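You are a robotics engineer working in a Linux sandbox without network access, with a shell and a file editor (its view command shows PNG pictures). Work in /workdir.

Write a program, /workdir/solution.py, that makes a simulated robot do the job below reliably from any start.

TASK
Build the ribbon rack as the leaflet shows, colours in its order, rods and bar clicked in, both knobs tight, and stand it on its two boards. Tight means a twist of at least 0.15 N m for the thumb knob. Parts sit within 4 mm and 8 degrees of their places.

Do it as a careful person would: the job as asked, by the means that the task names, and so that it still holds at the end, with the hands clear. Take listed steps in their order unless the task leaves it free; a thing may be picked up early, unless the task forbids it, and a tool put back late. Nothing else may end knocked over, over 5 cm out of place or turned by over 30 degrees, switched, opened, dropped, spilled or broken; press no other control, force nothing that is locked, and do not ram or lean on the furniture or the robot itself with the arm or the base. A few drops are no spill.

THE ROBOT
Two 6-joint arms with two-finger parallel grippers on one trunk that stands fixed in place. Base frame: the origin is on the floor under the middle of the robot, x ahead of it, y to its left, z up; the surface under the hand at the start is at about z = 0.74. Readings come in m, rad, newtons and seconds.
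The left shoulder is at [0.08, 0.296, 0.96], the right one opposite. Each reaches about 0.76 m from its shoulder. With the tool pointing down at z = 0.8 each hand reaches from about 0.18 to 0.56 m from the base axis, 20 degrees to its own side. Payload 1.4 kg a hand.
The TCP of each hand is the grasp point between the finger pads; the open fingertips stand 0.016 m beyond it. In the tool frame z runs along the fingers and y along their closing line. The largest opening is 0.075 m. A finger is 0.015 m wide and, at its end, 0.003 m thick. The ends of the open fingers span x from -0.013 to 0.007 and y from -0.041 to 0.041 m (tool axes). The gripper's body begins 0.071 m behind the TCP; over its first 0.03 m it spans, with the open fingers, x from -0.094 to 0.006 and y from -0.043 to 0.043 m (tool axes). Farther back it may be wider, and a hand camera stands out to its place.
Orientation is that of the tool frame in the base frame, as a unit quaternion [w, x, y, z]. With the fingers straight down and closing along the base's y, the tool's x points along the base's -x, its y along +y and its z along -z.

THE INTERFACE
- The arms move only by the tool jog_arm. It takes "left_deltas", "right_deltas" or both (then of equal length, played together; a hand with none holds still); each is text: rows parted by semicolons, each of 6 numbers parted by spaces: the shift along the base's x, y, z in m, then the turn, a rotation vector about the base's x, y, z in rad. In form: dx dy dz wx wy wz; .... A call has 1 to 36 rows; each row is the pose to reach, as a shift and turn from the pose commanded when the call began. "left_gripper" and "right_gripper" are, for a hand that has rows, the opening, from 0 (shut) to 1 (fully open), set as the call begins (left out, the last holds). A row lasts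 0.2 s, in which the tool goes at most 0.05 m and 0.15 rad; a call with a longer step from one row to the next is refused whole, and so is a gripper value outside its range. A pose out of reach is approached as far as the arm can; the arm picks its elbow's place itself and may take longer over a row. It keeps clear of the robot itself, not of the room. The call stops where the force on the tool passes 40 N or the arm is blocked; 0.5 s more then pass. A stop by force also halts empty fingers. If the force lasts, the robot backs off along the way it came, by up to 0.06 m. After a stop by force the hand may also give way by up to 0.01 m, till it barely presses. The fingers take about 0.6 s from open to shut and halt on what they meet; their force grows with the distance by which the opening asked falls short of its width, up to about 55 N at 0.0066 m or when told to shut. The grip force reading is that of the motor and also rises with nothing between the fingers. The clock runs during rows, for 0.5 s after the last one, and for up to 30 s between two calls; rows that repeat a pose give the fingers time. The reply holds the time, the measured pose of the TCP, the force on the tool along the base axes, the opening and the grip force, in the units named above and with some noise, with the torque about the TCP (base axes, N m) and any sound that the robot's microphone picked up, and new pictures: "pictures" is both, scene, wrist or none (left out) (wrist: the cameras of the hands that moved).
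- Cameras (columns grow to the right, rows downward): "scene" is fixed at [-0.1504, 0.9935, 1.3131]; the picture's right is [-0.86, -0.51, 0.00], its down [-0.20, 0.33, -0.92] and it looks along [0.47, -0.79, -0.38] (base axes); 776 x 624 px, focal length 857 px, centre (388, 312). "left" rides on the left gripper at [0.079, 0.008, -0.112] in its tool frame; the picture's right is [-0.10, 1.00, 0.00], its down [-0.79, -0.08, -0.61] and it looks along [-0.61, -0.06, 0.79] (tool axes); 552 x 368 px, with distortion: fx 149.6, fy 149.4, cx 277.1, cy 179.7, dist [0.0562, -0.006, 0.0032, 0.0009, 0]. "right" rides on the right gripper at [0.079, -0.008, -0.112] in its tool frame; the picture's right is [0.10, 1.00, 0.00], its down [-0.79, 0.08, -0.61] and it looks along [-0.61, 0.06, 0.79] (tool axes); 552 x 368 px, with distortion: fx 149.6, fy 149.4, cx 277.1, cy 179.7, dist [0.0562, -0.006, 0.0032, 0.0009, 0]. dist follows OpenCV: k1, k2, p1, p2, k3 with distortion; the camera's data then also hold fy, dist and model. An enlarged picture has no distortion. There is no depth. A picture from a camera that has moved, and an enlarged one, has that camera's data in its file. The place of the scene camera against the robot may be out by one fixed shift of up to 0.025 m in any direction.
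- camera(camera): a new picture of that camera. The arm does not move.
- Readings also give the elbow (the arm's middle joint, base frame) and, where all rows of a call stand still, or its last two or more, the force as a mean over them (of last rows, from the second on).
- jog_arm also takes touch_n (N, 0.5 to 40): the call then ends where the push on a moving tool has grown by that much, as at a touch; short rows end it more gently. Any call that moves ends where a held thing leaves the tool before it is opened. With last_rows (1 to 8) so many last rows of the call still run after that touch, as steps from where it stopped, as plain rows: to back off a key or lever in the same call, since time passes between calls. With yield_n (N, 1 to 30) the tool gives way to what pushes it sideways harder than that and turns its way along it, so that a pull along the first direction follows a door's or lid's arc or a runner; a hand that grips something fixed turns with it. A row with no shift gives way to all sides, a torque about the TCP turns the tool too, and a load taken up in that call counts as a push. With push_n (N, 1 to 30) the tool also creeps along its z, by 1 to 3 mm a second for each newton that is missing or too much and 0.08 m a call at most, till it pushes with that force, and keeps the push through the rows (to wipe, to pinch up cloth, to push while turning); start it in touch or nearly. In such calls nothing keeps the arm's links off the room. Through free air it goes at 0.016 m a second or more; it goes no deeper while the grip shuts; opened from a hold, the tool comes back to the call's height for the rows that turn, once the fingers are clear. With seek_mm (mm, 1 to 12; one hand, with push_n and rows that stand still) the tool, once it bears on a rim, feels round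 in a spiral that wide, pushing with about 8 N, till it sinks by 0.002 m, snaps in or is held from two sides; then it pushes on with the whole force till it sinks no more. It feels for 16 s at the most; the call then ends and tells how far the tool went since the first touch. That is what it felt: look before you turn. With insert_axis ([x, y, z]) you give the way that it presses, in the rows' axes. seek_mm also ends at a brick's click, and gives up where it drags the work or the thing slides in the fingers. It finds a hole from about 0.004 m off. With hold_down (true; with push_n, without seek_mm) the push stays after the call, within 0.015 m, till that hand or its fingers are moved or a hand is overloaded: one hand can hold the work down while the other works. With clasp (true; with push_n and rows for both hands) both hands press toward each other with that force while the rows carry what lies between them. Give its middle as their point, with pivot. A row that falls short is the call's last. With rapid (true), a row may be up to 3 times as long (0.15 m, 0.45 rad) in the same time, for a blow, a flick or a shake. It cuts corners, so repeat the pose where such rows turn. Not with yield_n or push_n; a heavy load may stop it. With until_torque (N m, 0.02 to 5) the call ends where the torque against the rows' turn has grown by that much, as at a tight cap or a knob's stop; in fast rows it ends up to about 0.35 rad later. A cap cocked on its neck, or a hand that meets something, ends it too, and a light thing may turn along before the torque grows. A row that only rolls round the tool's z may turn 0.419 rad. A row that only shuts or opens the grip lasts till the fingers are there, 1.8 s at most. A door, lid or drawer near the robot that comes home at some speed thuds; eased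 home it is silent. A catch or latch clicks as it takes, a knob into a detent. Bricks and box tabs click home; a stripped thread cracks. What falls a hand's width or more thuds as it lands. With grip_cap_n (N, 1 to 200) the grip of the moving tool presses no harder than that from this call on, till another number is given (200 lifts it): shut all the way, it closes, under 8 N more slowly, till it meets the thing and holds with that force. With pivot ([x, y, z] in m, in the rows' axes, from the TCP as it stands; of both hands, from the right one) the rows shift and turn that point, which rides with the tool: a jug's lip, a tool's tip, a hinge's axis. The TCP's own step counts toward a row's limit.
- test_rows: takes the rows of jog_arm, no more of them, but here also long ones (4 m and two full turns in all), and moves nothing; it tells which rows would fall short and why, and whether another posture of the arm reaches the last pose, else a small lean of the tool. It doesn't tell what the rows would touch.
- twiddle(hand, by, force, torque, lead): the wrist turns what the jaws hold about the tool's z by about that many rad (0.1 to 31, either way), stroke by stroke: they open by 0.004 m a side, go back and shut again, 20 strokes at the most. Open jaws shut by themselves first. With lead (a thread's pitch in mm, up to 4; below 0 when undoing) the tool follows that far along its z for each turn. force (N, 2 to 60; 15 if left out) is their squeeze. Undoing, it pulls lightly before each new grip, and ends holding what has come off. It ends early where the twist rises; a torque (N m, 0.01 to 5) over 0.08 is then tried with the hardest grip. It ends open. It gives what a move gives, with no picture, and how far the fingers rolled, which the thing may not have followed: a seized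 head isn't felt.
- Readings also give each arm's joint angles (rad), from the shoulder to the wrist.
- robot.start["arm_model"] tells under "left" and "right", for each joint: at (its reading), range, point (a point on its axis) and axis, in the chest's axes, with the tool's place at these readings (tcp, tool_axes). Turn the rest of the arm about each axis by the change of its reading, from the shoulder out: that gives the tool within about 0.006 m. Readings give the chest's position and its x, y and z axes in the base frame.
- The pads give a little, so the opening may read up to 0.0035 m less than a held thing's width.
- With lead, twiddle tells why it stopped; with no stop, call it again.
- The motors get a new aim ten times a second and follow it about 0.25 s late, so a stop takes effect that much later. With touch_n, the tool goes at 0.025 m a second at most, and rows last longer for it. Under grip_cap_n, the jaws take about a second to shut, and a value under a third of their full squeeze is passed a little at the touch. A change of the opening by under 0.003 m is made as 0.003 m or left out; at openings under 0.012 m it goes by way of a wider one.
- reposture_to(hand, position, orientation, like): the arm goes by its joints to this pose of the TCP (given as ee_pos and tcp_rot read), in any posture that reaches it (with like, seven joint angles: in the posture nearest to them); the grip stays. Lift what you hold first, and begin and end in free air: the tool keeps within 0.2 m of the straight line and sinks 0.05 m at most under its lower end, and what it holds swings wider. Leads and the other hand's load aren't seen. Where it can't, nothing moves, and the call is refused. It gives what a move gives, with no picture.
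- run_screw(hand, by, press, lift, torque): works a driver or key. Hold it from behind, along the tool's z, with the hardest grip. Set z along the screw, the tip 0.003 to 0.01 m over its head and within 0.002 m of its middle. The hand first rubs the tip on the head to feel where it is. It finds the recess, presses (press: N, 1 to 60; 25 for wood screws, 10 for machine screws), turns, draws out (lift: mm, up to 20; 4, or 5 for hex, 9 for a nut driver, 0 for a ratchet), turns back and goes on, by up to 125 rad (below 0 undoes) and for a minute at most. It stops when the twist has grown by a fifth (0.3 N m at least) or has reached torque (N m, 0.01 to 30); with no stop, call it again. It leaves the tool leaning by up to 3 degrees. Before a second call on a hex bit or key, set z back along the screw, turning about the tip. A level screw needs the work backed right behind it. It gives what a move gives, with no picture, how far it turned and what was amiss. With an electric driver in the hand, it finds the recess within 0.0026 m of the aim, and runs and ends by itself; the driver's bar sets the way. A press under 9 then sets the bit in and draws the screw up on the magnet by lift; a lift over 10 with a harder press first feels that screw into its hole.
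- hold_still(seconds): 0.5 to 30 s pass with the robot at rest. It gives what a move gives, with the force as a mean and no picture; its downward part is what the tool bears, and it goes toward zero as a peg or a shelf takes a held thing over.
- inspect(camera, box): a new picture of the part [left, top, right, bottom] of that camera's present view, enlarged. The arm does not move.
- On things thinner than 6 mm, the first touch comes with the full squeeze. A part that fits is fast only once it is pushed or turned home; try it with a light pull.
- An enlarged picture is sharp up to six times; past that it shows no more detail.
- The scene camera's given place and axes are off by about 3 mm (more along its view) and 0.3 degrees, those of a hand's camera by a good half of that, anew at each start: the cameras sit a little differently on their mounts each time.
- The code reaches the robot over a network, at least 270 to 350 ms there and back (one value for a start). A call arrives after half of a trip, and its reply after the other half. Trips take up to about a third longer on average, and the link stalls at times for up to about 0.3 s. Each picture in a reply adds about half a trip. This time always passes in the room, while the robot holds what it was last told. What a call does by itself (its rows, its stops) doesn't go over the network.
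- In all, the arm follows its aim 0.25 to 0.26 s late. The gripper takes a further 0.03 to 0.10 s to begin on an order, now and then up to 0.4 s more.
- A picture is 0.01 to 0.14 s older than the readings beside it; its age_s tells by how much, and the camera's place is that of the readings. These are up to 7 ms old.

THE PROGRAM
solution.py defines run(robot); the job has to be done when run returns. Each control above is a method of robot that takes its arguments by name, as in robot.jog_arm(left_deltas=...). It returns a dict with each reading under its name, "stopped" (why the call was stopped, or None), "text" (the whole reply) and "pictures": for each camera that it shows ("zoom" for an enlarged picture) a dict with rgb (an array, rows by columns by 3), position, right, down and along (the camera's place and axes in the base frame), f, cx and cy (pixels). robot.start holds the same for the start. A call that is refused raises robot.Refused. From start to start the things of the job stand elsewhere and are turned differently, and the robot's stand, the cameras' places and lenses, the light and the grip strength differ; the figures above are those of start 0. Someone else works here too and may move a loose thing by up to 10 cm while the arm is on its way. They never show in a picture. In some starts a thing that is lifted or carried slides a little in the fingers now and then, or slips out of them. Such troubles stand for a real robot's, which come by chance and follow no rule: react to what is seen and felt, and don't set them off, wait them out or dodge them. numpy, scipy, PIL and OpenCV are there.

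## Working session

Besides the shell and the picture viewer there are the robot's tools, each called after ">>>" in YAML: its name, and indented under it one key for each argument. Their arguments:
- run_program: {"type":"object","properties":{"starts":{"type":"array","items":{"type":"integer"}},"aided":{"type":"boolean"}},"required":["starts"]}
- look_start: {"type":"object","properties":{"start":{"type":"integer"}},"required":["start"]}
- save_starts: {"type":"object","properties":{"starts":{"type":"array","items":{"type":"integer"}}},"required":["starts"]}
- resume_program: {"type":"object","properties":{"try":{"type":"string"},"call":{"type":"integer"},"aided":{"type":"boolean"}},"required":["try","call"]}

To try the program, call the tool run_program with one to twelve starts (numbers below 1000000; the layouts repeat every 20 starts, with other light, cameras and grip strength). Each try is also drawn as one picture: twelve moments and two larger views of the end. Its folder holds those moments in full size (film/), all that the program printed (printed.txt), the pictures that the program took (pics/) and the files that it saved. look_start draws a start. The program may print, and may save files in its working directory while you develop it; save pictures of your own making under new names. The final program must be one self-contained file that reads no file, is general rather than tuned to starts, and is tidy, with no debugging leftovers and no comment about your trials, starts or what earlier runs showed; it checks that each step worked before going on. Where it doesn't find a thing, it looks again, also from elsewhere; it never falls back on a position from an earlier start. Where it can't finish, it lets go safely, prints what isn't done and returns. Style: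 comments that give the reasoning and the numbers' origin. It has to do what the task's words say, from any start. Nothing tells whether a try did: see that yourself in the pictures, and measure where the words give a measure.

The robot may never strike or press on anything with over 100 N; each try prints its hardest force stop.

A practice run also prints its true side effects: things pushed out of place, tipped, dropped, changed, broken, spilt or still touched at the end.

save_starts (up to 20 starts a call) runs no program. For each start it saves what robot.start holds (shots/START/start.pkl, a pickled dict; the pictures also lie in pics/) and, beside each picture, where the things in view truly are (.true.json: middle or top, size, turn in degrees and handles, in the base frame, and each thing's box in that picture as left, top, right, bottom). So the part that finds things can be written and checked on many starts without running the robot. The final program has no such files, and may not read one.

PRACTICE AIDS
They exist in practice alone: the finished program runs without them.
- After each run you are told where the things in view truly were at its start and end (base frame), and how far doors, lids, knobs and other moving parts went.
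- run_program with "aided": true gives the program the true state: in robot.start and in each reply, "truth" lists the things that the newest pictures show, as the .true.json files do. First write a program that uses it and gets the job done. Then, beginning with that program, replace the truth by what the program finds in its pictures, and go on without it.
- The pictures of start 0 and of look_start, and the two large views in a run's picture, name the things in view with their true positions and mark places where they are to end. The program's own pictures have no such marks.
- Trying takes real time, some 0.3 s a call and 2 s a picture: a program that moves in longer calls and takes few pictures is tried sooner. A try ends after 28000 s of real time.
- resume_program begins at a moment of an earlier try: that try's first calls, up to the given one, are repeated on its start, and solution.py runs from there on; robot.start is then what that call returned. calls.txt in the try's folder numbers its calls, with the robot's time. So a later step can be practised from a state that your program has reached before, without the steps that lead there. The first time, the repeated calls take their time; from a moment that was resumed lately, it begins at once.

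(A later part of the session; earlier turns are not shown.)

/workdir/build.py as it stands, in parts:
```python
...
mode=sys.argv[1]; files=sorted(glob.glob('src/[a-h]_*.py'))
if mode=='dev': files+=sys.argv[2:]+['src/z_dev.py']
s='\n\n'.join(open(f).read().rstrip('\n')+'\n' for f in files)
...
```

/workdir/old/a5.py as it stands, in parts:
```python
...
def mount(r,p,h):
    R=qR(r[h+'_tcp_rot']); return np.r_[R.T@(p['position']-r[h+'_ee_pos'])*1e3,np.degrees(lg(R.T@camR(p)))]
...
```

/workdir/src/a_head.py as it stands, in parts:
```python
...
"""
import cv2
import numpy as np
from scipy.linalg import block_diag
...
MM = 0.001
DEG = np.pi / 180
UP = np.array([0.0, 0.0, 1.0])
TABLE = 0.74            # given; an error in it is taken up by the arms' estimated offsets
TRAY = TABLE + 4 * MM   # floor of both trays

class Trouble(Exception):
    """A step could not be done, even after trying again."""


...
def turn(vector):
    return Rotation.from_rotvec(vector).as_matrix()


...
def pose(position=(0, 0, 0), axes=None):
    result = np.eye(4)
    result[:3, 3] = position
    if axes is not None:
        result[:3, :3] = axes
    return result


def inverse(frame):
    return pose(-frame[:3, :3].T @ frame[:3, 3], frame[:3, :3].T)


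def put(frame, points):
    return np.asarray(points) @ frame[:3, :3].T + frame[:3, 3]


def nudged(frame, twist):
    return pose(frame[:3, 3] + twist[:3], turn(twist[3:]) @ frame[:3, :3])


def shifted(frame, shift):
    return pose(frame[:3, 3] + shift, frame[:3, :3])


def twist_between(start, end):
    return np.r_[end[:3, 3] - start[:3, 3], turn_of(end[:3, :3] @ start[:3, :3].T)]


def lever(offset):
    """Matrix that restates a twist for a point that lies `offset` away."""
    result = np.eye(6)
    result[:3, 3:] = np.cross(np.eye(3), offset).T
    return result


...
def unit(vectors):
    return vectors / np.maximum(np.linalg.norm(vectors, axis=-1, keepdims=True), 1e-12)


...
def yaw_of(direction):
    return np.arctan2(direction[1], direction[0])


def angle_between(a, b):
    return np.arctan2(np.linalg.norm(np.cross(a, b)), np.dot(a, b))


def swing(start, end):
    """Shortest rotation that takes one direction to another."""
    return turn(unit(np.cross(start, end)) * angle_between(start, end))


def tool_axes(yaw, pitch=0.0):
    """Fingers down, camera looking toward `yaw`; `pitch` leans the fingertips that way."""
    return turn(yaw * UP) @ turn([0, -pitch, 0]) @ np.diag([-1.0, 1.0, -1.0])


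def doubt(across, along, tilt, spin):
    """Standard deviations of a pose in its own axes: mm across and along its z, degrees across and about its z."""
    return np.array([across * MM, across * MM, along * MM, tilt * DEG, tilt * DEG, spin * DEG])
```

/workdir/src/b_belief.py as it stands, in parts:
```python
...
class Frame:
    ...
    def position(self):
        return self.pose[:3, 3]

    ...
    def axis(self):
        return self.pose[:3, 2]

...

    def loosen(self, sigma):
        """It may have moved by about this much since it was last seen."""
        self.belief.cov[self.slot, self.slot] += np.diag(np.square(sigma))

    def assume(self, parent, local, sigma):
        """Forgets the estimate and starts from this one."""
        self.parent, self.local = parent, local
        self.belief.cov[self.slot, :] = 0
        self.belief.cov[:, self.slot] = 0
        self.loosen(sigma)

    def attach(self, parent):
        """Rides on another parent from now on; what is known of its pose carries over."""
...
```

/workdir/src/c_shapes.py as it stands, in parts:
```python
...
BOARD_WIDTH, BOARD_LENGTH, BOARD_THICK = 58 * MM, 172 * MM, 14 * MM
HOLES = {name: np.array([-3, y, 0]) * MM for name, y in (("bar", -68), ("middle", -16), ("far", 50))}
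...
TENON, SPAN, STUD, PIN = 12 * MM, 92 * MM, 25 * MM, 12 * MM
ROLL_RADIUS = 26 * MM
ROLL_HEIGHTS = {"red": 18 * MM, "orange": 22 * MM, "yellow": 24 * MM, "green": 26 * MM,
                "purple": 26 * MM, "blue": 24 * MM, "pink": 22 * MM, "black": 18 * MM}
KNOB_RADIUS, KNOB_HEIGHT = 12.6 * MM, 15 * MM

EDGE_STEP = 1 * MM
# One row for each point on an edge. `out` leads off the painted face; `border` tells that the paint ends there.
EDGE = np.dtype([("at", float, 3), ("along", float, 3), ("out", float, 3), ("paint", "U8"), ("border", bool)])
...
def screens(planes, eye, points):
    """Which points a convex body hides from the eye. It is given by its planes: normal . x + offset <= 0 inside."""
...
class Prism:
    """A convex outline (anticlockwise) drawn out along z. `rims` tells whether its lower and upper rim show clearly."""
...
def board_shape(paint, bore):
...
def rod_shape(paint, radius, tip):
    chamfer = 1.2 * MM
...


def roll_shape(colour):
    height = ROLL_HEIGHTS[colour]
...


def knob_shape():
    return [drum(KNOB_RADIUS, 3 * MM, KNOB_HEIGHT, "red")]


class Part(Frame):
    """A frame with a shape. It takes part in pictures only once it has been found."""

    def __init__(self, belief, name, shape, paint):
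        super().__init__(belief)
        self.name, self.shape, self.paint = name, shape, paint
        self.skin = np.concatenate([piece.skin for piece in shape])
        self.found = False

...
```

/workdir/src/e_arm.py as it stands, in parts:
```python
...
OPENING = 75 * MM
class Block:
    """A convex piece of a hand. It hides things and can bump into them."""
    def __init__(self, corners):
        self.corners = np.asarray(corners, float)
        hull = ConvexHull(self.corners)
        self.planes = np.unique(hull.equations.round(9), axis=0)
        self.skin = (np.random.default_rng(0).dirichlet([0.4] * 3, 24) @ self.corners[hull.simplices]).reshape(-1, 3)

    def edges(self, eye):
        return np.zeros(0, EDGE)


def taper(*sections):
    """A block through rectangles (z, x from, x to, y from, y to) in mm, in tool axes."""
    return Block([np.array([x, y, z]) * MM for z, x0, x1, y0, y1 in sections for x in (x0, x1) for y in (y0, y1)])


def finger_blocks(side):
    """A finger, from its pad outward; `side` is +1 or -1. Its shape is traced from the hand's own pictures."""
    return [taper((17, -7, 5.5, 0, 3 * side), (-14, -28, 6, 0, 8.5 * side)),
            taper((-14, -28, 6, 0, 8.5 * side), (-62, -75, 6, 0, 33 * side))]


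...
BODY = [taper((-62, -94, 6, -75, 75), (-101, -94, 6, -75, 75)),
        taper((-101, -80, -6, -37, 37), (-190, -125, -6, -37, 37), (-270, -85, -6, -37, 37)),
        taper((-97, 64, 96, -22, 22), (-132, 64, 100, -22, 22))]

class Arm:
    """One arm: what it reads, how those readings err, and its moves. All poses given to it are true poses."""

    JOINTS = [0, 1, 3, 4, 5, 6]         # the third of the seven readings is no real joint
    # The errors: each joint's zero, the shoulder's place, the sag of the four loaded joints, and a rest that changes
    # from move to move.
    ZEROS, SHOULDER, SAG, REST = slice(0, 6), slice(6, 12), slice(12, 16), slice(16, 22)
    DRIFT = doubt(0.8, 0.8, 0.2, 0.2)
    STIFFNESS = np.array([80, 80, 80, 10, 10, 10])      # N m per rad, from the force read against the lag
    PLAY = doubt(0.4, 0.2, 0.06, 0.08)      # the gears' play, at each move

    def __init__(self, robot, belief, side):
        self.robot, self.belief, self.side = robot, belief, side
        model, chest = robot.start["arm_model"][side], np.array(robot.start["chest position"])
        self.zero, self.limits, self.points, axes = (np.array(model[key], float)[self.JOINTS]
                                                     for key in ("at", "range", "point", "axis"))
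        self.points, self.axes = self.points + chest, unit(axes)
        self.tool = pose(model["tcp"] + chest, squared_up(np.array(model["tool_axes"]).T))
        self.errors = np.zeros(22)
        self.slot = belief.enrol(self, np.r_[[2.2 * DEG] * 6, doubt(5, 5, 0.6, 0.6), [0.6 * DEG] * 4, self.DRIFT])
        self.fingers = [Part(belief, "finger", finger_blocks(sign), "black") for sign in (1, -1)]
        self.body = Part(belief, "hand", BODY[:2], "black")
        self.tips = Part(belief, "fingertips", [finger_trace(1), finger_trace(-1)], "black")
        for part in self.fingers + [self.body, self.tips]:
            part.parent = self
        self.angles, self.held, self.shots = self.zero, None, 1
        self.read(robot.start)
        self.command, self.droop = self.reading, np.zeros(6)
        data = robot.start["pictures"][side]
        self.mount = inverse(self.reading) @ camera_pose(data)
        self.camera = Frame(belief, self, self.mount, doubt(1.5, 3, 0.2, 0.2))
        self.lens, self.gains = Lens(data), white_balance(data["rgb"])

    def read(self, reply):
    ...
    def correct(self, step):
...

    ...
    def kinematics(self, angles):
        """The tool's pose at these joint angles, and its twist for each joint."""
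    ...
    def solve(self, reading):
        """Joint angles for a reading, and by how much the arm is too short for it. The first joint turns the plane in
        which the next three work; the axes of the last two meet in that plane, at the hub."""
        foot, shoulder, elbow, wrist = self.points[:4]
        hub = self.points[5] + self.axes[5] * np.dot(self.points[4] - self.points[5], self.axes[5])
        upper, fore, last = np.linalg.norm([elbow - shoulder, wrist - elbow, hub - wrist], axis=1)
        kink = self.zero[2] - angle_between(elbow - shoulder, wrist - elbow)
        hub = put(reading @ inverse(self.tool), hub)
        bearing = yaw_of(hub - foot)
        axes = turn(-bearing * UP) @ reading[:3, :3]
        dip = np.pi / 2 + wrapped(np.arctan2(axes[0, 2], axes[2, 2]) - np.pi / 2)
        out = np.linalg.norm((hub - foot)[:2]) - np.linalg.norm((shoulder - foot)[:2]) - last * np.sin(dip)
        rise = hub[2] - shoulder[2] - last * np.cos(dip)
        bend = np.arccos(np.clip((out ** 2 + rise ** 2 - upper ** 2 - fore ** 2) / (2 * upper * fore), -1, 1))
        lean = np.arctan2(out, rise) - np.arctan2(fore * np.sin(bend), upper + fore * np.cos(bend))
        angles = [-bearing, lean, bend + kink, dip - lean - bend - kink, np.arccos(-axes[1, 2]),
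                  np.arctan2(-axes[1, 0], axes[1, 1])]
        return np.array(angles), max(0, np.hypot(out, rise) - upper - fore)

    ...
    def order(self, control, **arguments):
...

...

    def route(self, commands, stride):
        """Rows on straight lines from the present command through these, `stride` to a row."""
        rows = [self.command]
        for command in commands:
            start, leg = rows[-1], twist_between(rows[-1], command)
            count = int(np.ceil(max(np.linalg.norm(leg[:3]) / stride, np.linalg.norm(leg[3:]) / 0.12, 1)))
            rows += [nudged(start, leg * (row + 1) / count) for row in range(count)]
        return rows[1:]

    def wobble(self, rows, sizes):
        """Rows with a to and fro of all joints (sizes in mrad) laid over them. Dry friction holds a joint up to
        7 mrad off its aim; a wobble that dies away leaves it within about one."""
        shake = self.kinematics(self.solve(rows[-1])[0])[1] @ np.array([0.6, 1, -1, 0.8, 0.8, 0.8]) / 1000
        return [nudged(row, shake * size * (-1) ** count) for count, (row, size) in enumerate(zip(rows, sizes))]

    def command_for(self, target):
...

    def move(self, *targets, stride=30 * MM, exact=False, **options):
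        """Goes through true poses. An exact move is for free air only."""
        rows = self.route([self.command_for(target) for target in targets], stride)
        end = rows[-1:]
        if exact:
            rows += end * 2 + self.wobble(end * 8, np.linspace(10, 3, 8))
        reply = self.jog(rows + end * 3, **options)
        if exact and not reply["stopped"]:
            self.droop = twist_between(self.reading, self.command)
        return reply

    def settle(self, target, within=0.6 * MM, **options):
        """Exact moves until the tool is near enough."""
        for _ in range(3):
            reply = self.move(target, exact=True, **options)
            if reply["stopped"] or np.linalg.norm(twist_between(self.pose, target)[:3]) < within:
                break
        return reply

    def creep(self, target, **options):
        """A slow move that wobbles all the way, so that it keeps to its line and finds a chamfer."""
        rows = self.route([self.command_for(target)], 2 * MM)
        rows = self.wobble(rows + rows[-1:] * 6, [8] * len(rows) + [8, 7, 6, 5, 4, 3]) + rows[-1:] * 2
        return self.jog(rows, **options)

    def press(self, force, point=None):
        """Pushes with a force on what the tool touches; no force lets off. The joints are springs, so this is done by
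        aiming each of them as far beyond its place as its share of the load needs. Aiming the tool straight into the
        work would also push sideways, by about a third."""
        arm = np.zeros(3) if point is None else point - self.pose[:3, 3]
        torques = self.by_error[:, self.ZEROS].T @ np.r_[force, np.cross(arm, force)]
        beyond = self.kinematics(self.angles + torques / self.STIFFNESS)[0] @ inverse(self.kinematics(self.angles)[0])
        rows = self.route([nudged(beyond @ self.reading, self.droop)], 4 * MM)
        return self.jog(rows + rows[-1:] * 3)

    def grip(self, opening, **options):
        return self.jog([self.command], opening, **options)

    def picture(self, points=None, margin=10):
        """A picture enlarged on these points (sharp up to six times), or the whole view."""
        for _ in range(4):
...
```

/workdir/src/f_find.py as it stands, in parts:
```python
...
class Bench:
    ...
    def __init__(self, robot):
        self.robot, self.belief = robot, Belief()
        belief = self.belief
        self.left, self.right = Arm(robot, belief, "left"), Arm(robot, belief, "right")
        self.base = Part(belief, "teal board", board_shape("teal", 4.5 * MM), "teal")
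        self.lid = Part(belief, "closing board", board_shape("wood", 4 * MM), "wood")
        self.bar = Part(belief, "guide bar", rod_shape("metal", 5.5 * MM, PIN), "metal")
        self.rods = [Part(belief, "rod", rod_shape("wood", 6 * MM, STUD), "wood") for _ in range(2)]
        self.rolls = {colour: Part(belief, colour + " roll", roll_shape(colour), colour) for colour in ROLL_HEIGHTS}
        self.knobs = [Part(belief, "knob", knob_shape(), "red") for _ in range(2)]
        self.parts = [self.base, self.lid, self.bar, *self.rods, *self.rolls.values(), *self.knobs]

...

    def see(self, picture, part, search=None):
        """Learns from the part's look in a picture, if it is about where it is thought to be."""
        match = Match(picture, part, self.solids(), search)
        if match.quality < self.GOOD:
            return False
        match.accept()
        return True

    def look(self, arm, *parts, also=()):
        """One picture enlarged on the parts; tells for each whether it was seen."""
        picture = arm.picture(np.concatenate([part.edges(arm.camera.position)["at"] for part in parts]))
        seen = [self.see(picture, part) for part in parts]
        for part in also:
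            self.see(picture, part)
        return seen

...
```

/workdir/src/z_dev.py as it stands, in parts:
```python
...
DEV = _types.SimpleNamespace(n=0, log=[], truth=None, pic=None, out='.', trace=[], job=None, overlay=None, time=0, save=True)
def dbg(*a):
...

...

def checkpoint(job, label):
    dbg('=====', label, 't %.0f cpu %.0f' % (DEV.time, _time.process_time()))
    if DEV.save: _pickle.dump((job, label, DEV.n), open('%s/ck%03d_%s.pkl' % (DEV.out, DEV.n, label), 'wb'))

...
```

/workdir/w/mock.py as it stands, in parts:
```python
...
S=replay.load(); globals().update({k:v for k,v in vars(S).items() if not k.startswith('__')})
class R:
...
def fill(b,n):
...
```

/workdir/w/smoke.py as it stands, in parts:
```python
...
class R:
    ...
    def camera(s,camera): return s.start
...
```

View /workdir/w/m.png

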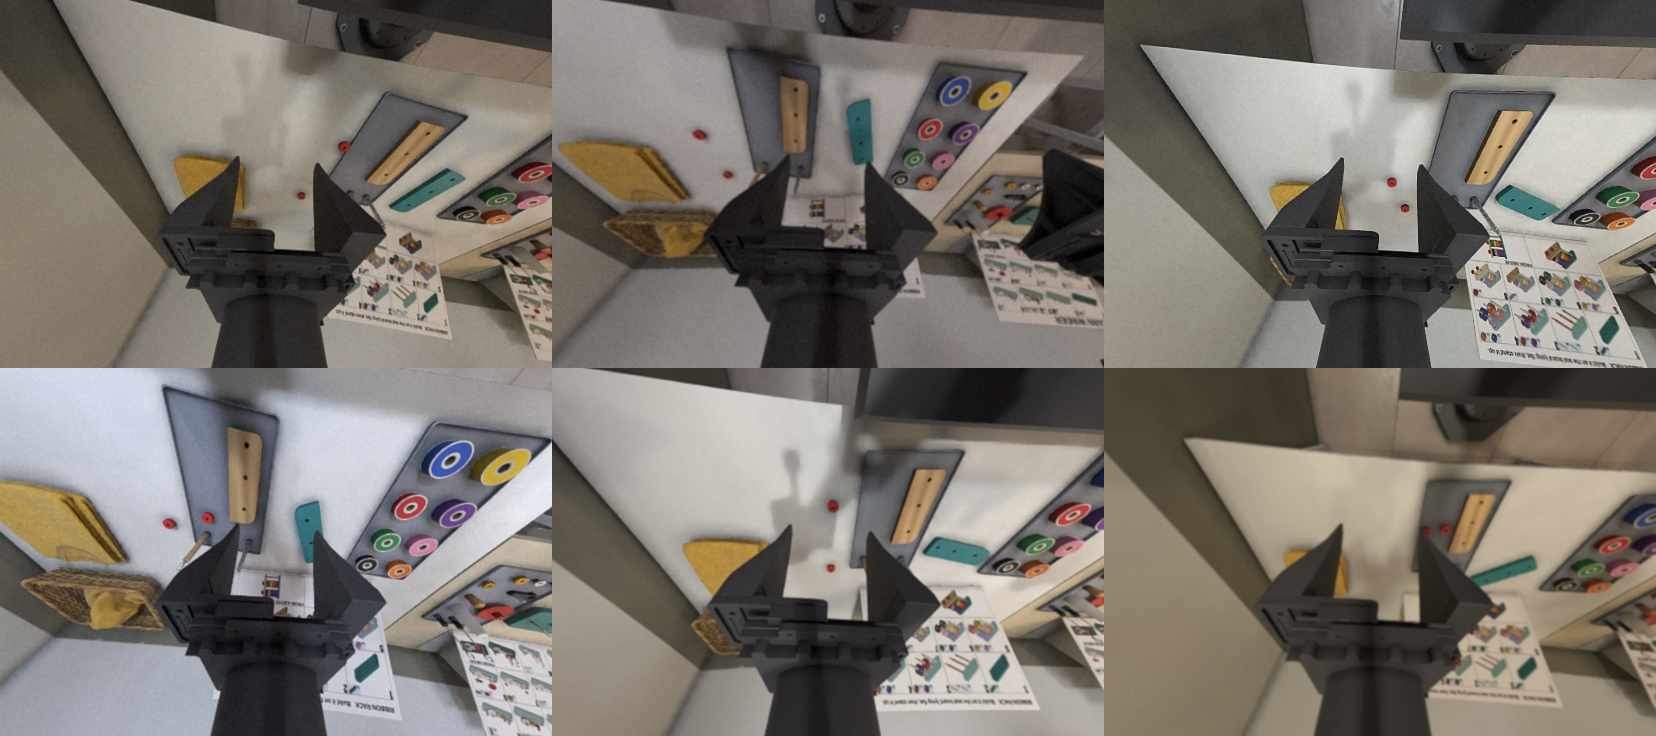

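```bash
cd /workdir && cat > ed.py <<'E'
def sub(f,a,b,count=1):
    f='/workdir/src/'+f if '/' not in f else f
    s=open(f).read(); assert s.count(a)==count,(f,a,s.count(a)); open(f,'w').write(s.replace(a,b))
def cut(f,start,end,new):
    f='/workdir/src/'+f if '/' not in f else f
    s=open(f).read(); assert s.count(start)==1,(f,start,s.count(start)); i=s.index(start); j=len(s) if end is None else s.index(end,i); open(f,'w').write(s[:i]+new+s[j:])
E
python - <<'E'
from ed import *
f='e_arm.py'
sub(f,'''        angles = [-bearing, lean, bend + kink, dip - lean - bend - kink, np.arccos(-axes[1, 2]),
                  np.arctan2(-axes[1, 0], axes[1, 1])]''','''        angles = [-self.sign * bearing, lean, bend + kink, dip - lean - bend - kink, np.arccos(-self.sign * axes[1, 2]),
                  self.sign * np.arctan2(-axes[1, 0], axes[1, 1])]''')
sub(f,'''self.robot, self.belief, self.side = robot, belief, side
''','''self.robot, self.belief, self.side = robot, belief, side
        self.sign = 1 if side == "left" else -1     # the right arm is the left one's mirror image
''')
sub(f,'''    def edges(self, eye):
        return np.zeros(0, EDGE)
''','''    def edges(self, eye):
        return np.zeros(0, EDGE)

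    def distance(self, points):
        """From the nearest of these points; below zero if one is inside. Round corners it comes out a little short."""
        return (points @ self.planes[:, :3].T + self.planes[:, 3]).max(axis=1).min(initial=1.0)
''')
sub(f,'''        hull = ConvexHull(self.corners)
''','''        hull = ConvexHull(self.corners)
''')
sub(f,'''def finger_blocks(side):
    """A finger, from its pad outward; `side` is +1 or -1. Its shape is traced from the hand's own pictures."""
    return [taper((17, -7, 5.5, 0, 3 * side), (-14, -28, 6, 0, 8.5 * side)),
            taper((-14, -28, 6, 0, 8.5 * side), (-62, -75, 6, 0, 33 * side))]
''','''# A finger on the +y or -y side, from its pad outward. Its shape is traced from the hand's own pictures.
FINGERS = {side: [taper((17, -7, 5.5, 0, 3 * side), (-14, -28, 6, 0, 8.5 * side)),
                  taper((-14, -28, 6, 0, 8.5 * side), (-62, -75, 6, 0, 33 * side))] for side in (1, -1)}
''')
sub(f,'finger_blocks(sign)','FINGERS[sign]')
sub(f,'self.angles, self.held, self.shots = self.zero, None, 1','self.angles, self.shots = self.zero, 1')
sub(f,'''        rows = [self.command]
        for command in commands:
            start, leg = rows[-1], twist_between(rows[-1], command)
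            count = int(np.ceil(max(np.linalg.norm(leg[:3]) / stride, np.linalg.norm(leg[3:]) / 0.12, 1)))
            rows += [nudged(start, leg * (row + 1) / count) for row in range(count)]
        return rows[1:]
''','''        return way([self.command, *commands], stride)
''')
cut(f,'    def route(self','    def wobble(','')
cut(f,'    def move(self','    def grip(','''    def move(self, *targets, stride=30 * MM, exact=False, **options):
        """Goes through true poses. An exact move is for free air only."""
        rows = [self.command]
        for target in targets:
            # The arm trails its aim, so it would cut a corner where the aim did not wait.
            rows += rows[-1:] * (len(rows) > 1) + steps(rows[-1], self.command_for(target), stride)
        end = rows[-1:]
        if exact:
            rows += end * 2 + self.wobble(end * 8, np.linspace(10, 3, 8))
        reply = self.jog(rows[1:] + end * 3, **options)
        if exact and not reply["stopped"]:
            # Part of what is missing is friction, which will be different next time.
            self.droop += 0.6 * (twist_between(self.reading, self.command) - self.droop)
        return reply

    def settle(self, target, within, **options):
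        """Exact moves until the tool is near enough."""
        for _ in range(4):
            if np.linalg.norm(twist_between(self.pose, target)[:2]) < within and abs(self.pose[2, 3] - target[2, 3]) < 1.5 * MM:
                break
            if self.move(target, exact=True, **options)["stopped"]:
                break

    def creep(self, target, **options):
        """A slow move that wobbles all the way, so that it keeps to its line and finds a chamfer."""
        rows = steps(self.command, self.command_for(target), 2 * MM)
        rows = self.wobble(rows + rows[-1:] * 6, [8] * len(rows) + [8, 7, 6, 5, 4, 3]) + rows[-1:] * 2
        return self.jog(rows, **options)

    def pressing(self, force):
        """The command that pushes with a force on what the tool touches. The joints are springs, so each is aimed as
        far beyond its place as its share of the load needs. Aiming the tool straight into the work would also push
        sideways, by about a third."""
        torques = self.by_error[:3, self.ZEROS].T @ force
        beyond = self.kinematics(self.angles + torques / self.STIFFNESS)[0] @ inverse(self.kinematics(self.angles)[0])
        return nudged(beyond @ self.reading, self.droop)

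    def press(self, newtons, shake=False):
        """Pushes straight down; 0 lets off."""
        rows = steps(self.command, self.pressing(-newtons * UP), 4 * MM)
        end = rows[-1:]
        return self.jog(rows + (self.wobble(end * 10, np.linspace(14, 4, 10)) if shake else []) + end * 3)

''')
sub('a_head.py','''def lever(offset):''','''def steps(start, end, stride):
    """Poses on the straight way from one to the other, at most `stride` and 0.12 rad apart."""
    leg = twist_between(start, end)
    count = int(np.ceil(max(np.linalg.norm(leg[:3]) / stride, np.linalg.norm(leg[3:]) / 0.12, 1)))
    return [nudged(start, leg * (step + 1) / count) for step in range(count)]


def lever(offset):''')
sub('a_head.py','''class Trouble(Exception):
    """A step could not be done, even after trying again."""
''','''class Mishap(Exception):
    """Something is not as it should be, so the present step has to be begun again."""


class Trouble(Exception):
    """A step could not be done, even after trying again."""
''')
f='c_shapes.py'
sub(f,'''def knob_shape():''','''def tray_shape(length):
    """Only the rim matters. Origin in the middle, x along the tray."""
    corners = np.array([[1, -1], [1, 1], [-1, 1], [-1, -1]]) * [length / 2, TRAY_WIDTH / 2]
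    shape = Prism(corners, 0, TRAY_RIM, "metal")
    shape.skin = shape.rim[::3] + TRAY_RIM * UP
    return [shape]


def knob_shape():''')
sub(f,'''KNOB_RADIUS, KNOB_HEIGHT = 12.6 * MM, 15 * MM
''','''KNOB_RADIUS, KNOB_HEIGHT = 12.6 * MM, 15 * MM
TRAY_WIDTH, TRAY_RIM = 180 * MM, 11 * MM
''')
sub(f,'''    def __init__(self, belief, name, shape, paint):
        super().__init__(belief)
        self.name, self.shape, self.paint = name, shape, paint
''','''    def __init__(self, belief, kind, name, shape, paint):
        super().__init__(belief)
        self.kind, self.name, self.shape, self.paint = kind, name, shape, paint
''')
sub(f,'''    def edges(self, eye):
        """The edges that face the eye, in base axes."""''','''    def loosen(self, sigma):
        # How a round part is turned about its axis neither shows nor matters.
        super().loosen(sigma * [1, 1, 1, 1, 1, self.kind not in ("rod", "roll", "knob")])

    def rides_on(self, carrier):
        return self.parent is carrier or isinstance(self.parent, Part) and self.parent.rides_on(carrier)

    def edges(self, eye):
        """The edges that face the eye, in base axes."""''')
f='e_arm.py'
sub(f,'Part(belief, "finger", FINGERS','Part(belief, "hand", "finger", FINGERS')
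sub(f,'Part(belief, "hand", BODY[:2]','Part(belief, "hand", "palm", BODY[:2]')
sub(f,'Part(belief, "fingertips", [','Part(belief, "hand", "fingertips", [')
f='f_find.py'
cut(f,'        self.base = Part(','    def see(','''        self.arms = [self.left, self.right]
        self.base = Part(belief, "board", "teal board", board_shape("teal", 4.5 * MM), "teal")
        self.lid = Part(belief, "board", "closing board", board_shape("wood", 4 * MM), "wood")
        self.bar = Part(belief, "rod", "guide bar", rod_shape("metal", 5.5 * MM, PIN), "metal")
        self.rods = [Part(belief, "rod", "rod", rod_shape("wood", 6 * MM, STUD), "wood") for _ in range(2)]
        self.rolls = {colour: Part(belief, "roll", colour + " roll", roll_shape(colour), colour)
                      for colour in ROLL_HEIGHTS}
        self.knobs = [Part(belief, "knob", "knob", knob_shape(), "red") for _ in range(2)]
        self.parts = [self.base, self.lid, self.bar, *self.rods, *self.rolls.values(), *self.knobs]
        self.trays = [Part(belief, "tray", "tray", tray_shape(length * MM), "metal") for length in (335, 300)]
        self.plate = Part(belief, "robot", "plate", [PLATE], "black")
        self.back = 0.5

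    def solids(self):
        hands = [part for arm in self.arms for part in arm.fingers + [arm.body]]
        return hands + [self.plate] + [part for part in self.parts if part.found]

    def place_trays(self):
        """Both trays are laid out the same way every time, so the parts on them tell where they are."""
        centres = np.array([roll.position[:2] for roll in self.rolls.values()])
        middle = centres.mean(axis=0)
        along = np.linalg.svd(centres - middle)[2][0]
        self.trays[0].local = pose([*middle, TABLE], turn(yaw_of(along) * UP))
        # The three sockets stand in a row across the rod tray, 112 mm beyond its middle.
        first, second, third = sorted((rod.position for rod in self.rods + [self.bar]), key=lambda at: at[1])
        axes = turn((yaw_of(third - first) - np.pi / 2) * UP)
        self.trays[1].local = pose([*(second - 112 * MM * axes[:, 0])[:2], TABLE], axes)
        # The leaflet's foot is at least 65 mm behind the sockets.
        self.back = max(second[0] + 65 * MM, max(put(part.pose, part.skin)[:, 0].max() for part in self.parts) + 10 * MM)

    def floor(self, point):
        """Height of the table, or of a tray's floor, at a point."""
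        spots = [put(inverse(tray.pose), [*point[:2], TRAY]) for tray in self.trays]
        inside = any((tray.shape[0].planes @ [*spot, 1]).max() < 0 for tray, spot in zip(self.trays, spots))
        return TRAY if inside else TABLE

''')
sub('e_arm.py','''

class Arm:''','''# The plate that the arms stand on overhangs the table's edge.
PLATE = Block([[x, y, z] for x in (-0.3, 0.16) for y in (-0.5, 0.5) for z in (0.80, 0.857)])


class Arm:''')
E
cat > src/g_plan.py <<'E'
# ---------------------------------------------------------------------------------------------------------------------
# Choosing grips and ways that the arm can reach and that touch nothing.

class Space:
    """What one arm has to keep clear of, as things now stand."""

    FINGER_GAP, LOAD_GAP, BODY_GAP = 1.5 * MM, 3 * MM, 10 * MM

    def __init__(self, bench, arm, without=()):
        self.arm, self.back = arm, bench.back
        things = [thing for thing in bench.solids() + bench.trays if not thing.rides_on(arm) and thing not in without]
        self.cloud = np.concatenate([put(thing.pose, thing.skin) for thing in things])
        self.known = {}

    def gap(self, block, frame):
        """How far a block is from everything else. The leaflet leans back by about 0.3."""
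        corners = put(frame, block.corners)
        near = np.all((self.cloud > corners.min(axis=0) - 30 * MM) & (self.cloud < corners.max(axis=0) + 30 * MM), axis=1)
        return min(block.distance(put(inverse(frame), self.cloud[near])), PLATE.distance(put(frame, block.skin)),
                   corners[:, 2].min() - TABLE, (self.back + 0.3 * (corners[:, 2] - TABLE) - corners[:, 0]).min())

    def room(self, hand, opening):
        """Clearance to spare for the fingers and for the rest of the hand."""
        fingers = min(self.gap(block, hand @ pose([0, side * opening / 2, 0]))
                      for side, blocks in FINGERS.items() for block in blocks)
        return fingers - self.FINGER_GAP, min(self.gap(block, hand) for block in BODY) - self.BODY_GAP

    def ease(self, hand, opening, rise):
        """How comfortably the hand comes down by `rise` to this pose: up to 3, or minus infinity if it cannot."""
        key = (opening, rise, *np.round(hand[:3].ravel(), 3))
        if key not in self.known:
            self.known[key] = -np.inf
            ends = [hand, shifted(hand, rise * UP)]
            leeway = min(self.arm.leeway(end) for end in ends)
            if leeway > 0.1:
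                fingers, body = np.min([self.room(end, opening) for end in ends], axis=0)
                eye, tip = put(hand, self.arm.mount[:3, 3]), put(hand, [[0, 0, 15 * MM]])
                if min(fingers, body) > 0 and not screens(PLATE.planes - [0, 0, 0, 5 * MM], eye, tip)[0]:
                    self.known[key] = np.minimum([leeway / 0.5, fingers / (5 * MM), body / (12 * MM)], 1).sum()
        return self.known[key]

    def way(self, goal, opening, load):
        """Corners of a way up, over and down, no higher than need be."""
        def spare(hand):
            gaps = self.room(hand, opening)
            return min(gaps if load is None else (*gaps, self.gap(load, hand) - self.LOAD_GAP))

        def corner(hand, height, pull):
            # High up the arm reaches less far, so the corners may have to be drawn in.
            inward = unit((self.arm.points[0] - hand[:3, 3]) * [1, 1, 0])
            return shifted(hand, pull * inward + (height - hand[2, 3]) * UP)

        def clear(hand):
            # Moving fast, the arm strays by some millimetres; near the ends it may be as close as they are.
            need = min(8 * MM, *(gap + 0.1 * np.linalg.norm(hand[:3, 3] - at) - 1 * MM for at, gap in ends))
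            return self.arm.leeway(hand) > least and spare(hand) > need

        start = self.arm.pose
        ends = [(hand[:3, 3], spare(hand)) for hand in (start, goal)]
        least = min(0.05, self.arm.leeway(start) - 0.02)
        for height in np.arange(max(start[2, 3], goal[2, 3]), 1.1, 20 * MM):
            for pulls in ((0, 0), (0.05, 0), (0, 0.05), (0.05, 0.05), (-0.05, 0), (0, -0.05)):
                corners = [start, corner(start, height, pulls[0]), corner(goal, height, pulls[1]), goal]
                legs = [corners[1:3], corners[:2], corners[2:]]
                if all(clear(hand) for leg in legs for hand in steps(*leg, 12 * MM)):
                    return corners[1:]
        raise Mishap("there is no clear way for the arm")


def spun(frame):
    """The poses of a round part that differ only in how it is turned about its axis."""
    return [frame @ pose(axes=turn(angle * DEG * UP)) for angle in range(0, 360, 15)]


def pinch(point, yaw, pitch):
    """A hand's pose with the middle of its pads' last 18 mm at a point."""
    axes = tool_axes(yaw, pitch * DEG)
    return pose(point - axes @ [-2 * MM, 0, 8 * MM], axes)


def grips(part):
    """Ways to take a part from above, in its own axes: the hand's pose and a mark against it. The fingertips stay 3 to
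    4 mm above what the part lies on. A leaning hand reaches farther, an upright one nearer."""
    if part.kind == "board":
        return [(pinch([0, along * MM, 12.5 * MM], yaw, pitch), abs(along) / 60 + abs(pitch - 10) / 60)
                for along in (0, -20, 20, -40, 40) for yaw in (np.pi / 2, -np.pi / 2) for pitch in (-10, 0, 10, 20, 30, 38)]
    height, pitches, best = {"rod": (60 * MM, (12, 22, 32), 22), "roll": (13 * MM, (-18, -8, 0, 8, 18, 28), 12),
                             "knob": (12.5 * MM, (-15, 0, 12, 24), 0)}[part.kind]
    return [(frame @ pinch(height * UP, 0, pitch), abs(pitch - best) / 40) for frame in spun(pose()) for pitch in pitches]


def girth(part):
    """A part's width between the fingers, and the opening to come and go with."""
    width = {"board": BOARD_WIDTH, "rod": 11.5 * MM, "roll": 2 * ROLL_RADIUS, "knob": 2 * KNOB_RADIUS}[part.kind]
    return width, min(OPENING, width + 16 * MM)


class Goal:
    """Where a part is to go: poses on a frame (None: the table) that would all do, and the height to come down from."""

    def __init__(self, onto, seats, rise, upright=False):
        self.onto, self.seats, self.rise, self.upright = onto, seats, rise, upright

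    def world(self, seat):
        return seat if self.onto is None else self.onto.pose @ seat

    def best(self, space, part, hold):
        """The ease of the best seat for a part that lies in the hand as `hold`, and that seat."""
        rated = [(-np.inf, None)]
        for seat in self.seats:
            hand = self.world(seat) @ inverse(hold)
            if not self.upright or angle_between(hand[:3, 2], -UP) < 3 * DEG:
                rated.append((space.ease(hand, girth(part)[1], self.rise), seat))
        return max(rated, key=lambda pair: pair[0])
E
cat > src/h_job.py <<'E'
# ---------------------------------------------------------------------------------------------------------------------
# Handling parts.

class Hands(Bench):
    """Finds, fetches and sets down parts with whichever arm suits."""

    NUDGED, MOVED = doubt(3, 0.5, 0.3, 3), doubt(10, 1, 0.5, 10)
    SLID, SLID_FAR = doubt(0.8, 0.8, 1.2, 0.5), doubt(5, 5, 10, 5)

    def __init__(self, robot):
        super().__init__(robot)
        self.random = np.random.default_rng(0)
        self.whim = 0.0

    def riders(self, carrier):
        return [part for part in self.parts if part.found and part.rides_on(carrier)]

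    def travel(self, arm, goal, opening=None, exact=False):
        load = [put(inverse(arm.pose) @ part.pose, part.skin[::3]) for part in self.riders(arm)]
        load = Block(np.concatenate(load)) if load else None
        corners = Space(self, arm).way(goal, max(arm.width, opening or 0), load)
        self.guard(arm, arm.move(*corners, opening=opening, exact=exact))

    def guard(self, arm, reply):
        """Checks that a move went through, and that what the hand held is still there."""
        for part in self.parts:
            if part.parent is arm and abs(arm.width + 1 * MM - girth(part)[0]) > 4 * MM:
                part.attach(None)
                part.found = False
                raise Mishap(f"the {part.name} is not in the fingers")
        if reply["stopped"]:
            raise Mishap(f"the {arm.side} arm was stopped: {reply['stopped']}")

    def park(self, arm):
        """Takes an arm out of the other's way, to where its camera sees the work from the side."""
        goal = pose([0.30, 0.34 * arm.sign, 0.93], tool_axes(-45 * DEG * arm.sign, 15 * DEG))
        if np.linalg.norm(arm.pose[:3, 3] - goal[:3, 3]) > 20 * MM:
            self.travel(arm, goal)

    def other(self, arm):
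        return self.right if arm is self.left else self.left

    def overlook(self, arm, x=0.30, y=0.22):
        self.travel(arm, pose([x, y * arm.sign, 0.99], tool_axes(0, 12 * DEG)))
        return arm.picture()

    def survey(self):
        """Finds all the parts, and learns how the cameras sit from the look of their own fingertips."""
        for arm in self.arms:
            arm.move(pose([0.30, 0.22 * arm.sign, 0.99], tool_axes(0, 12 * DEG)), opening=OPENING)
            self.see(arm.picture(arm.tips.edges(arm.camera.position)["at"]), arm.tips)
        for arm, parts in ((self.left, [self.base, *self.rolls.values()]),
                           (self.right, [self.lid, *self.rods, self.bar, *self.knobs])):
            overview = arm.picture()
            if self.base.found:
                self.look(arm, self.base)
            for part in parts:
                self.spot(arm, overview, part)
        for part in self.parts:
            if not part.found:
                self.find(part)
        self.place_trays()

    def find(self, part):
        """Looks for a part from one place after another."""
        dbg("find", part.name)
        arms = sorted(self.arms, key=lambda arm: -arm.sign * part.position[1])
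        for x, y in ((0.30, 0.22), (0.38, 0.05), (0.26, 0.36), (0.26, 0.05)):
            for arm in arms:
                self.park(self.other(arm))
                if self.spot(arm, self.overlook(arm, x, y), part):
                    return
        raise Trouble(f"the {part.name} is nowhere to be seen")

    def track(self, arm, part, *doubts):
        """Learns where a part is from a picture, allowing for more and more that may have happened to it."""
        for sigma in doubts:
            part.loosen(sigma)
            if self.look(arm, part, margin=10 + 1500 * sigma[0])[0]:
                return True
        return False

    def keep_track(self, arm, part):
        if not self.track(arm, part, np.zeros(6), self.NUDGED, self.MOVED):
            part.found = False
            raise Mishap(f"the {part.name} is not where it was")

    def choose(self, part, goal):
        """The best arm and grip for taking a part to its goal, or None."""
        rated = []
        carried = [part] + self.riders(part)
        for arm in self.arms:
            hands = self.other(arm).fingers + [self.other(arm).body]
            here, there = Space(self, arm, hands), Space(self, arm, hands + carried)
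            for grip, mark in grips(part):
                hand = part.pose @ grip
                ease = here.ease(hand, girth(part)[1], self.headroom(part, hand))
                if ease > 0:
                    ease += goal.best(there, part, inverse(grip))[0]
                    rated.append((ease - mark + self.whim * self.random.normal(), arm, grip))
        ease, *choice = max(rated, key=lambda entry: entry[0], default=[-np.inf])
        dbg("choose", part.name, "%.2f" % ease, *([choice[0].side, _where_hand(part.pose @ choice[1])] if choice else []))
        return choice if ease > -np.inf else None

    def headroom(self, part, hand):
        """How far over its grip the hand has to be for the fingertips to clear the part by about 15 mm."""
        return round(put(part.pose, part.skin)[:, 2].max() + 32 * MM - hand[2, 3], 2)

    def pick(self, arm, part, grip):
        self.park(self.other(arm))
        rise = self.headroom(part, part.pose @ grip)
        self.travel(arm, shifted(part.pose @ grip, rise * UP), girth(part)[1], exact=True)
        self.keep_track(arm, part)
        arm.settle(shifted(part.pose @ grip, rise * UP), 3 * MM)
        self.guard(arm, arm.move(part.pose @ grip, exact=True, touch_n=6))
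        self.keep_track(arm, part)
        arm.settle(part.pose @ grip, 1.2 * MM, touch_n=6)
        reply = arm.grip(0)
        part.attach(arm)
        part.loosen(doubt(1, 0.5, 1, 1))
        self.guard(arm, reply)
        self.guard(arm, arm.move(shifted(arm.pose, 25 * MM * UP), stride=8 * MM))
        self.check_hold(arm, part)

    def check_hold(self, arm, part):
        if not self.track(arm, part, self.SLID, self.SLID_FAR):
            raise Mishap(f"the {part.name} lies oddly in the fingers")

    def fetch(self, part, goal):
        """Gets a part into a hand that can take it to its goal. Gives the arm and the seat."""
        for _ in range(4):
            if not part.found:
                self.find(part)
            if part.parent not in self.arms:
                choice = self.choose(part, goal) or self.choose(part, self.stopover(part, goal))
                self.pick(choice[0], part, choice[1])
            arm = part.parent
            seat = goal.best(Space(self, arm), part, part.local)[1]
            if seat is not None:
                return arm, seat
            self.lay(part, self.stopover(part, goal))
        raise Mishap(f"no grip suits the {part.name}")

    def stopover(self, part, goal):
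        """A free place on the table or a tray that the part can be taken to now, and to its goal from there."""
        parent, local = part.parent, part.local
        carried = [part] + self.riders(part)
        space = Space(self, self.left, carried + self.right.fingers + [self.right.body])
        shape, home = Block(part.skin[::3]), goal.world(goal.seats[0])[:2, 3]
        spots = [(x, y) for x in np.arange(self.front + 50 * MM, 0.46, 25 * MM) for y in np.arange(-0.3, 0.31, 25 * MM)]
        spots.sort(key=lambda spot: np.linalg.norm(spot - (home + part.position[:2]) / 2) + 2 * abs(spot[0] - 0.33))
        for spot in spots:
            for frame in spun(pose([*spot, self.floor(spot)]))[::2 if part.kind == "board" else 24]:
                if shape.distance(put(inverse(frame), space.cloud)) < 12 * MM:
                    continue
                stop = Goal(None, [frame] if part.kind == "board" else spun(frame), 25 * MM)
                if parent in self.arms:
                    there = stop.best(Space(self, parent), part, local)[1] is not None
                else:
                    there = self.choose(part, stop)
                part.parent, part.local = None, frame
                onward = there and self.choose(part, goal)
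                part.parent, part.local = parent, local
                if onward:
                    return stop
        raise Trouble(f"the {part.name} cannot be reached")

    def bring(self, part, goal):
        """Fetches a part and holds it over its seat. Gives the arm, and the hand's pose for any height over the seat."""
        arm, seat = self.fetch(part, goal)

        def aim(height):
            return shifted(goal.world(seat), height * UP) @ inverse(part.local)

        self.travel(arm, aim(goal.rise), exact=True)
        return arm, aim

    def let_go(self, arm, part, onto, local, sigma, rise):
        arm.press(0)
        arm.grip(girth(part)[1] - 4 * MM)
        part.assume(onto, local, sigma)
        arm.move(shifted(arm.pose, rise * UP), stride=15 * MM)

    def lay(self, part, goal):
        """Puts a part down on the table or a tray."""
        arm, aim = self.bring(part, goal)
        self.check_hold(arm, part)
        arm.creep(aim(-1 * MM), touch_n=4)
        self.guard(arm, arm.press(1))
        at = part.position
        flat = pose([*at[:2], self.floor(at)], swing(part.axis, UP) @ part.pose[:3, :3])
        self.let_go(arm, part, None, flat, doubt(3, 0.3, 0.1, 2), self.headroom(part, arm.pose))
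        self.keep_track(arm, part)

    def line_up(self, arm, part, aim, height, landmarks):
        """Holds a part just over where it goes in, by what both cameras see of it and of the rack. One camera alone
        cannot tell well how far away a thing is."""
        self.check_hold(arm, part)
        self.keep_track(arm, self.base)
        for _ in range(3):
            self.look(self.other(arm), part, also=landmarks)
            if np.linalg.norm(twist_between(arm.pose, aim(height))[:3]) < 2 * MM:
                break
            arm.settle(aim(height), 0.6 * MM, touch_n=4)
            self.look(arm, part, *landmarks)
        arm.settle(aim(height), 0.6 * MM, touch_n=4)


# ---------------------------------------------------------------------------------------------------------------------
# The job, in the leaflet's order.

STACKS = {"far": ["purple", "blue", "pink", "black"], "middle": ["red", "orange", "yellow", "green"]}


class Job(Hands):
    def lane(self, x):
        """The free lane between the trays' rims, along a rack whose middle is at `x`."""
        left, right = (put(tray.pose, tray.skin) for tray in self.trays)
        left, right = (rim[np.abs(rim[:, 0] - x) < BOARD_LENGTH / 2 + 5 * MM, 1] for rim in (left, right))
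        return right.max(), left.min()

    @property
    def front(self):
        """The table reaches at least this near."""
        return min(put(tray.pose, tray.skin)[:, 0].min() for tray in self.trays)

    def lay_base(self):
        # Both upright hands reach only about 0.45 m from their shoulders, so the rack is built near and midway.
        x = max(0.32, self.front + BOARD_LENGTH / 2 - 10 * MM)
        right, left = self.lane(x)
        y = np.clip(-0.01, right + 48 * MM, left - 48 * MM)
        self.lay(self.base, Goal(None, [pose([x, y, TABLE], turn(-90 * DEG * UP))], 25 * MM))

    def plant(self, rod, hole):
        seat = pose(HOLES[hole] + BOARD_THICK * UP)
        arm, aim = self.bring(rod, Goal(self.base, spun(seat), TENON + 15 * MM))

        def proud():
            return (inverse(self.base.pose @ seat) @ rod.pose)[2, 3]

        self.line_up(arm, rod, aim, TENON + 4 * MM, [self.base])
        arm.creep(aim(0), touch_n=4)
        dbg("proud", proud() * 1e3)
        if proud() > 4 * MM:
            self.guard(arm, arm.press(5, shake=True))
            dbg("proud", proud() * 1e3)
        # It clicks in at 12 to 16 N.
        clicked = proud() < 4 * MM and any("snap" in arm.press(newtons)["text"] for newtons in (12, 18, 24, 30))
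        self.base.loosen(doubt(2, 0, 0, 2))
        if not clicked:
            arm.press(0)
            arm.move(shifted(arm.pose, 25 * MM * UP), stride=8 * MM)
            raise Mishap(f"the {rod.name} did not click in")
        self.let_go(arm, rod, self.base, seat, doubt(0.1, 0.2, 0.3, 0), self.headroom(rod, arm.pose))
        self.keep_track(arm, self.base)
        self.keep_track(arm, rod)

    def thread(self, colour, hole):
        roll, rod = self.rolls[colour], self.posts[hole]
        level = sum(ROLL_HEIGHTS[below] for below in STACKS[hole][:STACKS[hole].index(colour)])
        # The stud would meet the palm, so the lowest rolls slide the last part of the way by themselves.
        start = max(level, 50 * MM)
        top = SPAN + STUD - start
        arm, aim = self.bring(roll, Goal(rod, spun(pose(start * UP)), top + 15 * MM))
        self.line_up(arm, roll, aim, top + 4 * MM, [self.base, rod])
        space = Space(self, arm)
        low = min([0] + [height for height in np.arange(level - start, 0, 2 * MM)
                         if space.room(aim(height), arm.width)[1] > -5 * MM])
        arm.creep(aim(low + 1 * MM), touch_n=4)
        height = (inverse(rod.pose) @ roll.pose)[2, 3]
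        dbg("roll at", put(inverse(rod.pose), roll.position) * 1e3, "wanted", (start + low) * 1e3)
        self.base.loosen(doubt(1, 0, 0, 1))
        if height > start + low + 8 * MM:
            arm.press(0)
            arm.move(shifted(arm.pose, (SPAN + STUD + 15 * MM - height) * UP), stride=8 * MM)
            raise Mishap(f"the {roll.name} did not go onto its rod")
        self.let_go(arm, roll, rod, pose(level * UP), doubt(0.7, 0.5, 0.5, 0), SPAN + STUD + 15 * MM - height)
        self.keep_track(arm, self.base)
        self.keep_track(arm, roll)

    def close(self):
        seat = pose((BOARD_THICK + SPAN) * UP)
        arm, aim = self.bring(self.lid, Goal(self.base, [seat], STUD + 15 * MM))
        self.line_up(arm, self.lid, aim, STUD + 4 * MM, [self.base, self.bar, *self.rods])
        arm.creep(aim(-1 * MM), touch_n=4)
        dbg("lid at", put(inverse(self.base.pose), self.lid.position) * 1e3)
        self.guard(arm, arm.press(5, shake=True))
        dbg("lid at", put(inverse(self.base.pose), self.lid.position) * 1e3)
        proud = (inverse(self.base.pose @ seat) @ self.lid.pose)[2, 3]
        self.base.loosen(doubt(1, 0, 0, 1))
        if proud > 3 * MM:
            arm.press(0)
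            arm.move(shifted(arm.pose, (STUD + 15 * MM - proud) * UP), stride=8 * MM)
            raise Mishap("the closing board did not go onto the studs")
        self.let_go(arm, self.lid, self.base, seat, doubt(0.5, 0.5, 0.5, 0.5), 45 * MM)
        self.keep_track(arm, self.base)
        self.keep_track(arm, self.lid)

    def steps(self):
        self.posts = dict(zip(("middle", "far"), self.rods))
        yield "finding the parts", self.survey
        yield "laying the teal board", self.lay_base
        for hole, rod in {"bar": self.bar, **self.posts}.items():
            yield f"clicking the {rod.name} into the {hole} hole", partial(self.plant, rod, hole)
        for layer in range(4):
            for hole, colours in STACKS.items():
                yield f"putting on the {colours[layer]} roll", partial(self.thread, colours[layer], hole)
        yield "putting on the closing board", self.close

    def persist(self, name, step):
        for attempt in range(6):
            self.whim = 0.2 * attempt
            try:
                return step()
            except Mishap as mishap:
                print(f"While {name}: {mishap}.")
                dbg("MISHAP", mishap)
        raise Trouble(f"{name} failed again and again")


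def run(robot):
    job = Job(robot)
    for name, step in job.steps():
        checkpoint(job, name.replace(" ", "_"))
        job.persist(name, step)
    checkpoint(job, "end")
E
python - <<'E'
from ed import *
sub('a_head.py','import cv2\n','from functools import partial\n\nimport cv2\n')
sub('f_find.py','''    def look(self, arm, *parts, also=()):''','''    def look(self, arm, *parts, also=(), margin=10):''')
sub('f_find.py','''["at"] for part in parts]))''','''["at"] for part in parts]), margin)''')
sub('f_find.py','if match.quality < self.GOOD:\n            return False','if match.quality < self.GOOD or match.surprise > 5:\n            return False')
sub('z_dev.py','def checkpoint(','''def _where_hand(p):
    return '%s yaw %.0f pitch %.0f' % ((p[:3, 3] * 1e3).round(0), np.degrees(yaw_of(np.cross(p[:3, 1], UP))), np.degrees(np.arctan2(p[:3, 2] @ unit(np.cross(p[:3, 1], UP)), -p[2, 2])))

def checkpoint(''')
E
cat >> w/mock.py <<'E'
def stand_in(n,verbose=False):
    S.DEV.save=False; S.DEV.trace.clear()
    b=Job(R(n)); fill(b,n)
    def jog(arm,commands,opening=None,**o):
        arm.command=arm.reading=commands[-1]; arm.angles=arm.solve(arm.reading)[0]
        worst=min(arm.leeway(c) for c in commands)
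        if worst<0 and not o.get('free'): S.dbg('LEEWAY %.2f'%worst)
        if opening is not None: arm.width=opening if opening>0 else girth(b.last)[0]-MM
        for f,s in zip(arm.fingers,(1,-1)): f.local=pose([0,s*arm.width/2,0])
        arm.correct(0); return {'stopped':None,'text':'snap'}
    Arm.jog=jog; Arm.press=lambda arm,*a,**k:{'stopped':None,'text':'snap'}
    def look(arm,*p,**k): b.last=p[0]; return [True]*len(p)
    b.look=look
    for arm in b.arms: arm.move(pose([0.30, 0.22 * arm.sign, 0.99], tool_axes(0, 12 * DEG)))
    b.survey=b.place_trays
    return b
E
cat > w/pl.py <<'E'
from mock import *
import time
for n in map(int,sys.argv[2:]):
    b=stand_in(n); t=time.time(); out=[]
    for name,step in b.steps():
        k=len(S.DEV.trace)
        try: step()
        except (Mishap,Trouble) as e: out.append('FAIL %s: %s'%(name,e)); break
        tr=S.DEV.trace[k:]; ch=[l for l in tr if 'choose' in l]
        if sys.argv[1]=='v': print(name,*tr[:6],sep='\n   ')
        if ch: out.append(ch[-1].split('yaw')[0].split('[')[1].split()[-1][0]+ch[-1].split()[-1]+('*%d'%len(ch) if len(ch)>1 else '')+('!' if any('LEEWAY' in l for l in tr) else ''))
    print(n,'%.0fs'%(time.time()-t),(b.base.position[:2]*1e3).round(),*out,flush=True)
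E
python build.py dev && cd w && python pl.py v 0
```

```text
1591 lines
finding the parts
0 1s [434.  14.] FAIL laying the teal board: there is no clear way for the arm
```

```bash
cd /workdir/w && cat > t.py <<'E'
from mock import *
b=stand_in(0); b.place_trays()
import traceback
try: b.lay_base()
except Mishap: traceback.print_exc()
print(*S.DEV.trace,sep='\n')
for arm in b.arms:
    sp=Space(b,arm); print(arm.pose[:3,3], np.array(sp.room(arm.pose,arm.width))*1e3, arm.leeway(arm.pose))
E
python t.py 2>&1 | tail -22
```

```text
    self.lay(self.base, Goal(None, [pose([x, y, TABLE], turn(-90 * DEG * UP))], 25 * MM))
    ~~~~~~~~^^^^^^^^^^^^^^^^^^^^^^^^^^^^^^^^^^^^^^^^^^^^^^^^^^^^^^^^^^^^^^^^^^^^^^^^^^^^^
  File "/workdir/solution.py", line 1349, in lay
    arm, aim = self.bring(part, goal)
               ~~~~~~~~~~^^^^^^^^^^^^
  File "/workdir/solution.py", line 1333, in bring
    arm, seat = self.fetch(part, goal)
                ~~~~~~~~~~^^^^^^^^^^^^
  File "/workdir/solution.py", line 1299, in fetch
    self.pick(choice[0], part, choice[1])
    ~~~~~~~~~^^^^^^^^^^^^^^^^^^^^^^^^^^^^
  File "/workdir/solution.py", line 1275, in pick
    self.travel(arm, shifted(part.pose @ grip, rise * UP), girth(part)[1], exact=True)
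    ~~~~~~~~~~~^^^^^^^^^^^^^^^^^^^^^^^^^^^^^^^^^^^^^^^^^^^^^^^^^^^^^^^^^^^^^^^^^^^^^^^
  File "/workdir/solution.py", line 1184, in travel
    corners = Space(self, arm).way(goal, max(arm.width, opening or 0), load)
  File "/workdir/solution.py", line 1114, in way
    raise Mishap("there is no clear way for the arm")
sol.Mishap: there is no clear way for the arm
[0] choose teal board 4.52 left [435.  15. 760.] yaw -135 pitch 0
[0.3  0.22 0.99] [132.9 182.4] 0.35877867216429093
[ 0.3  -0.34  0.93] [ 97.7  121.33] 0.5435515878740027
```

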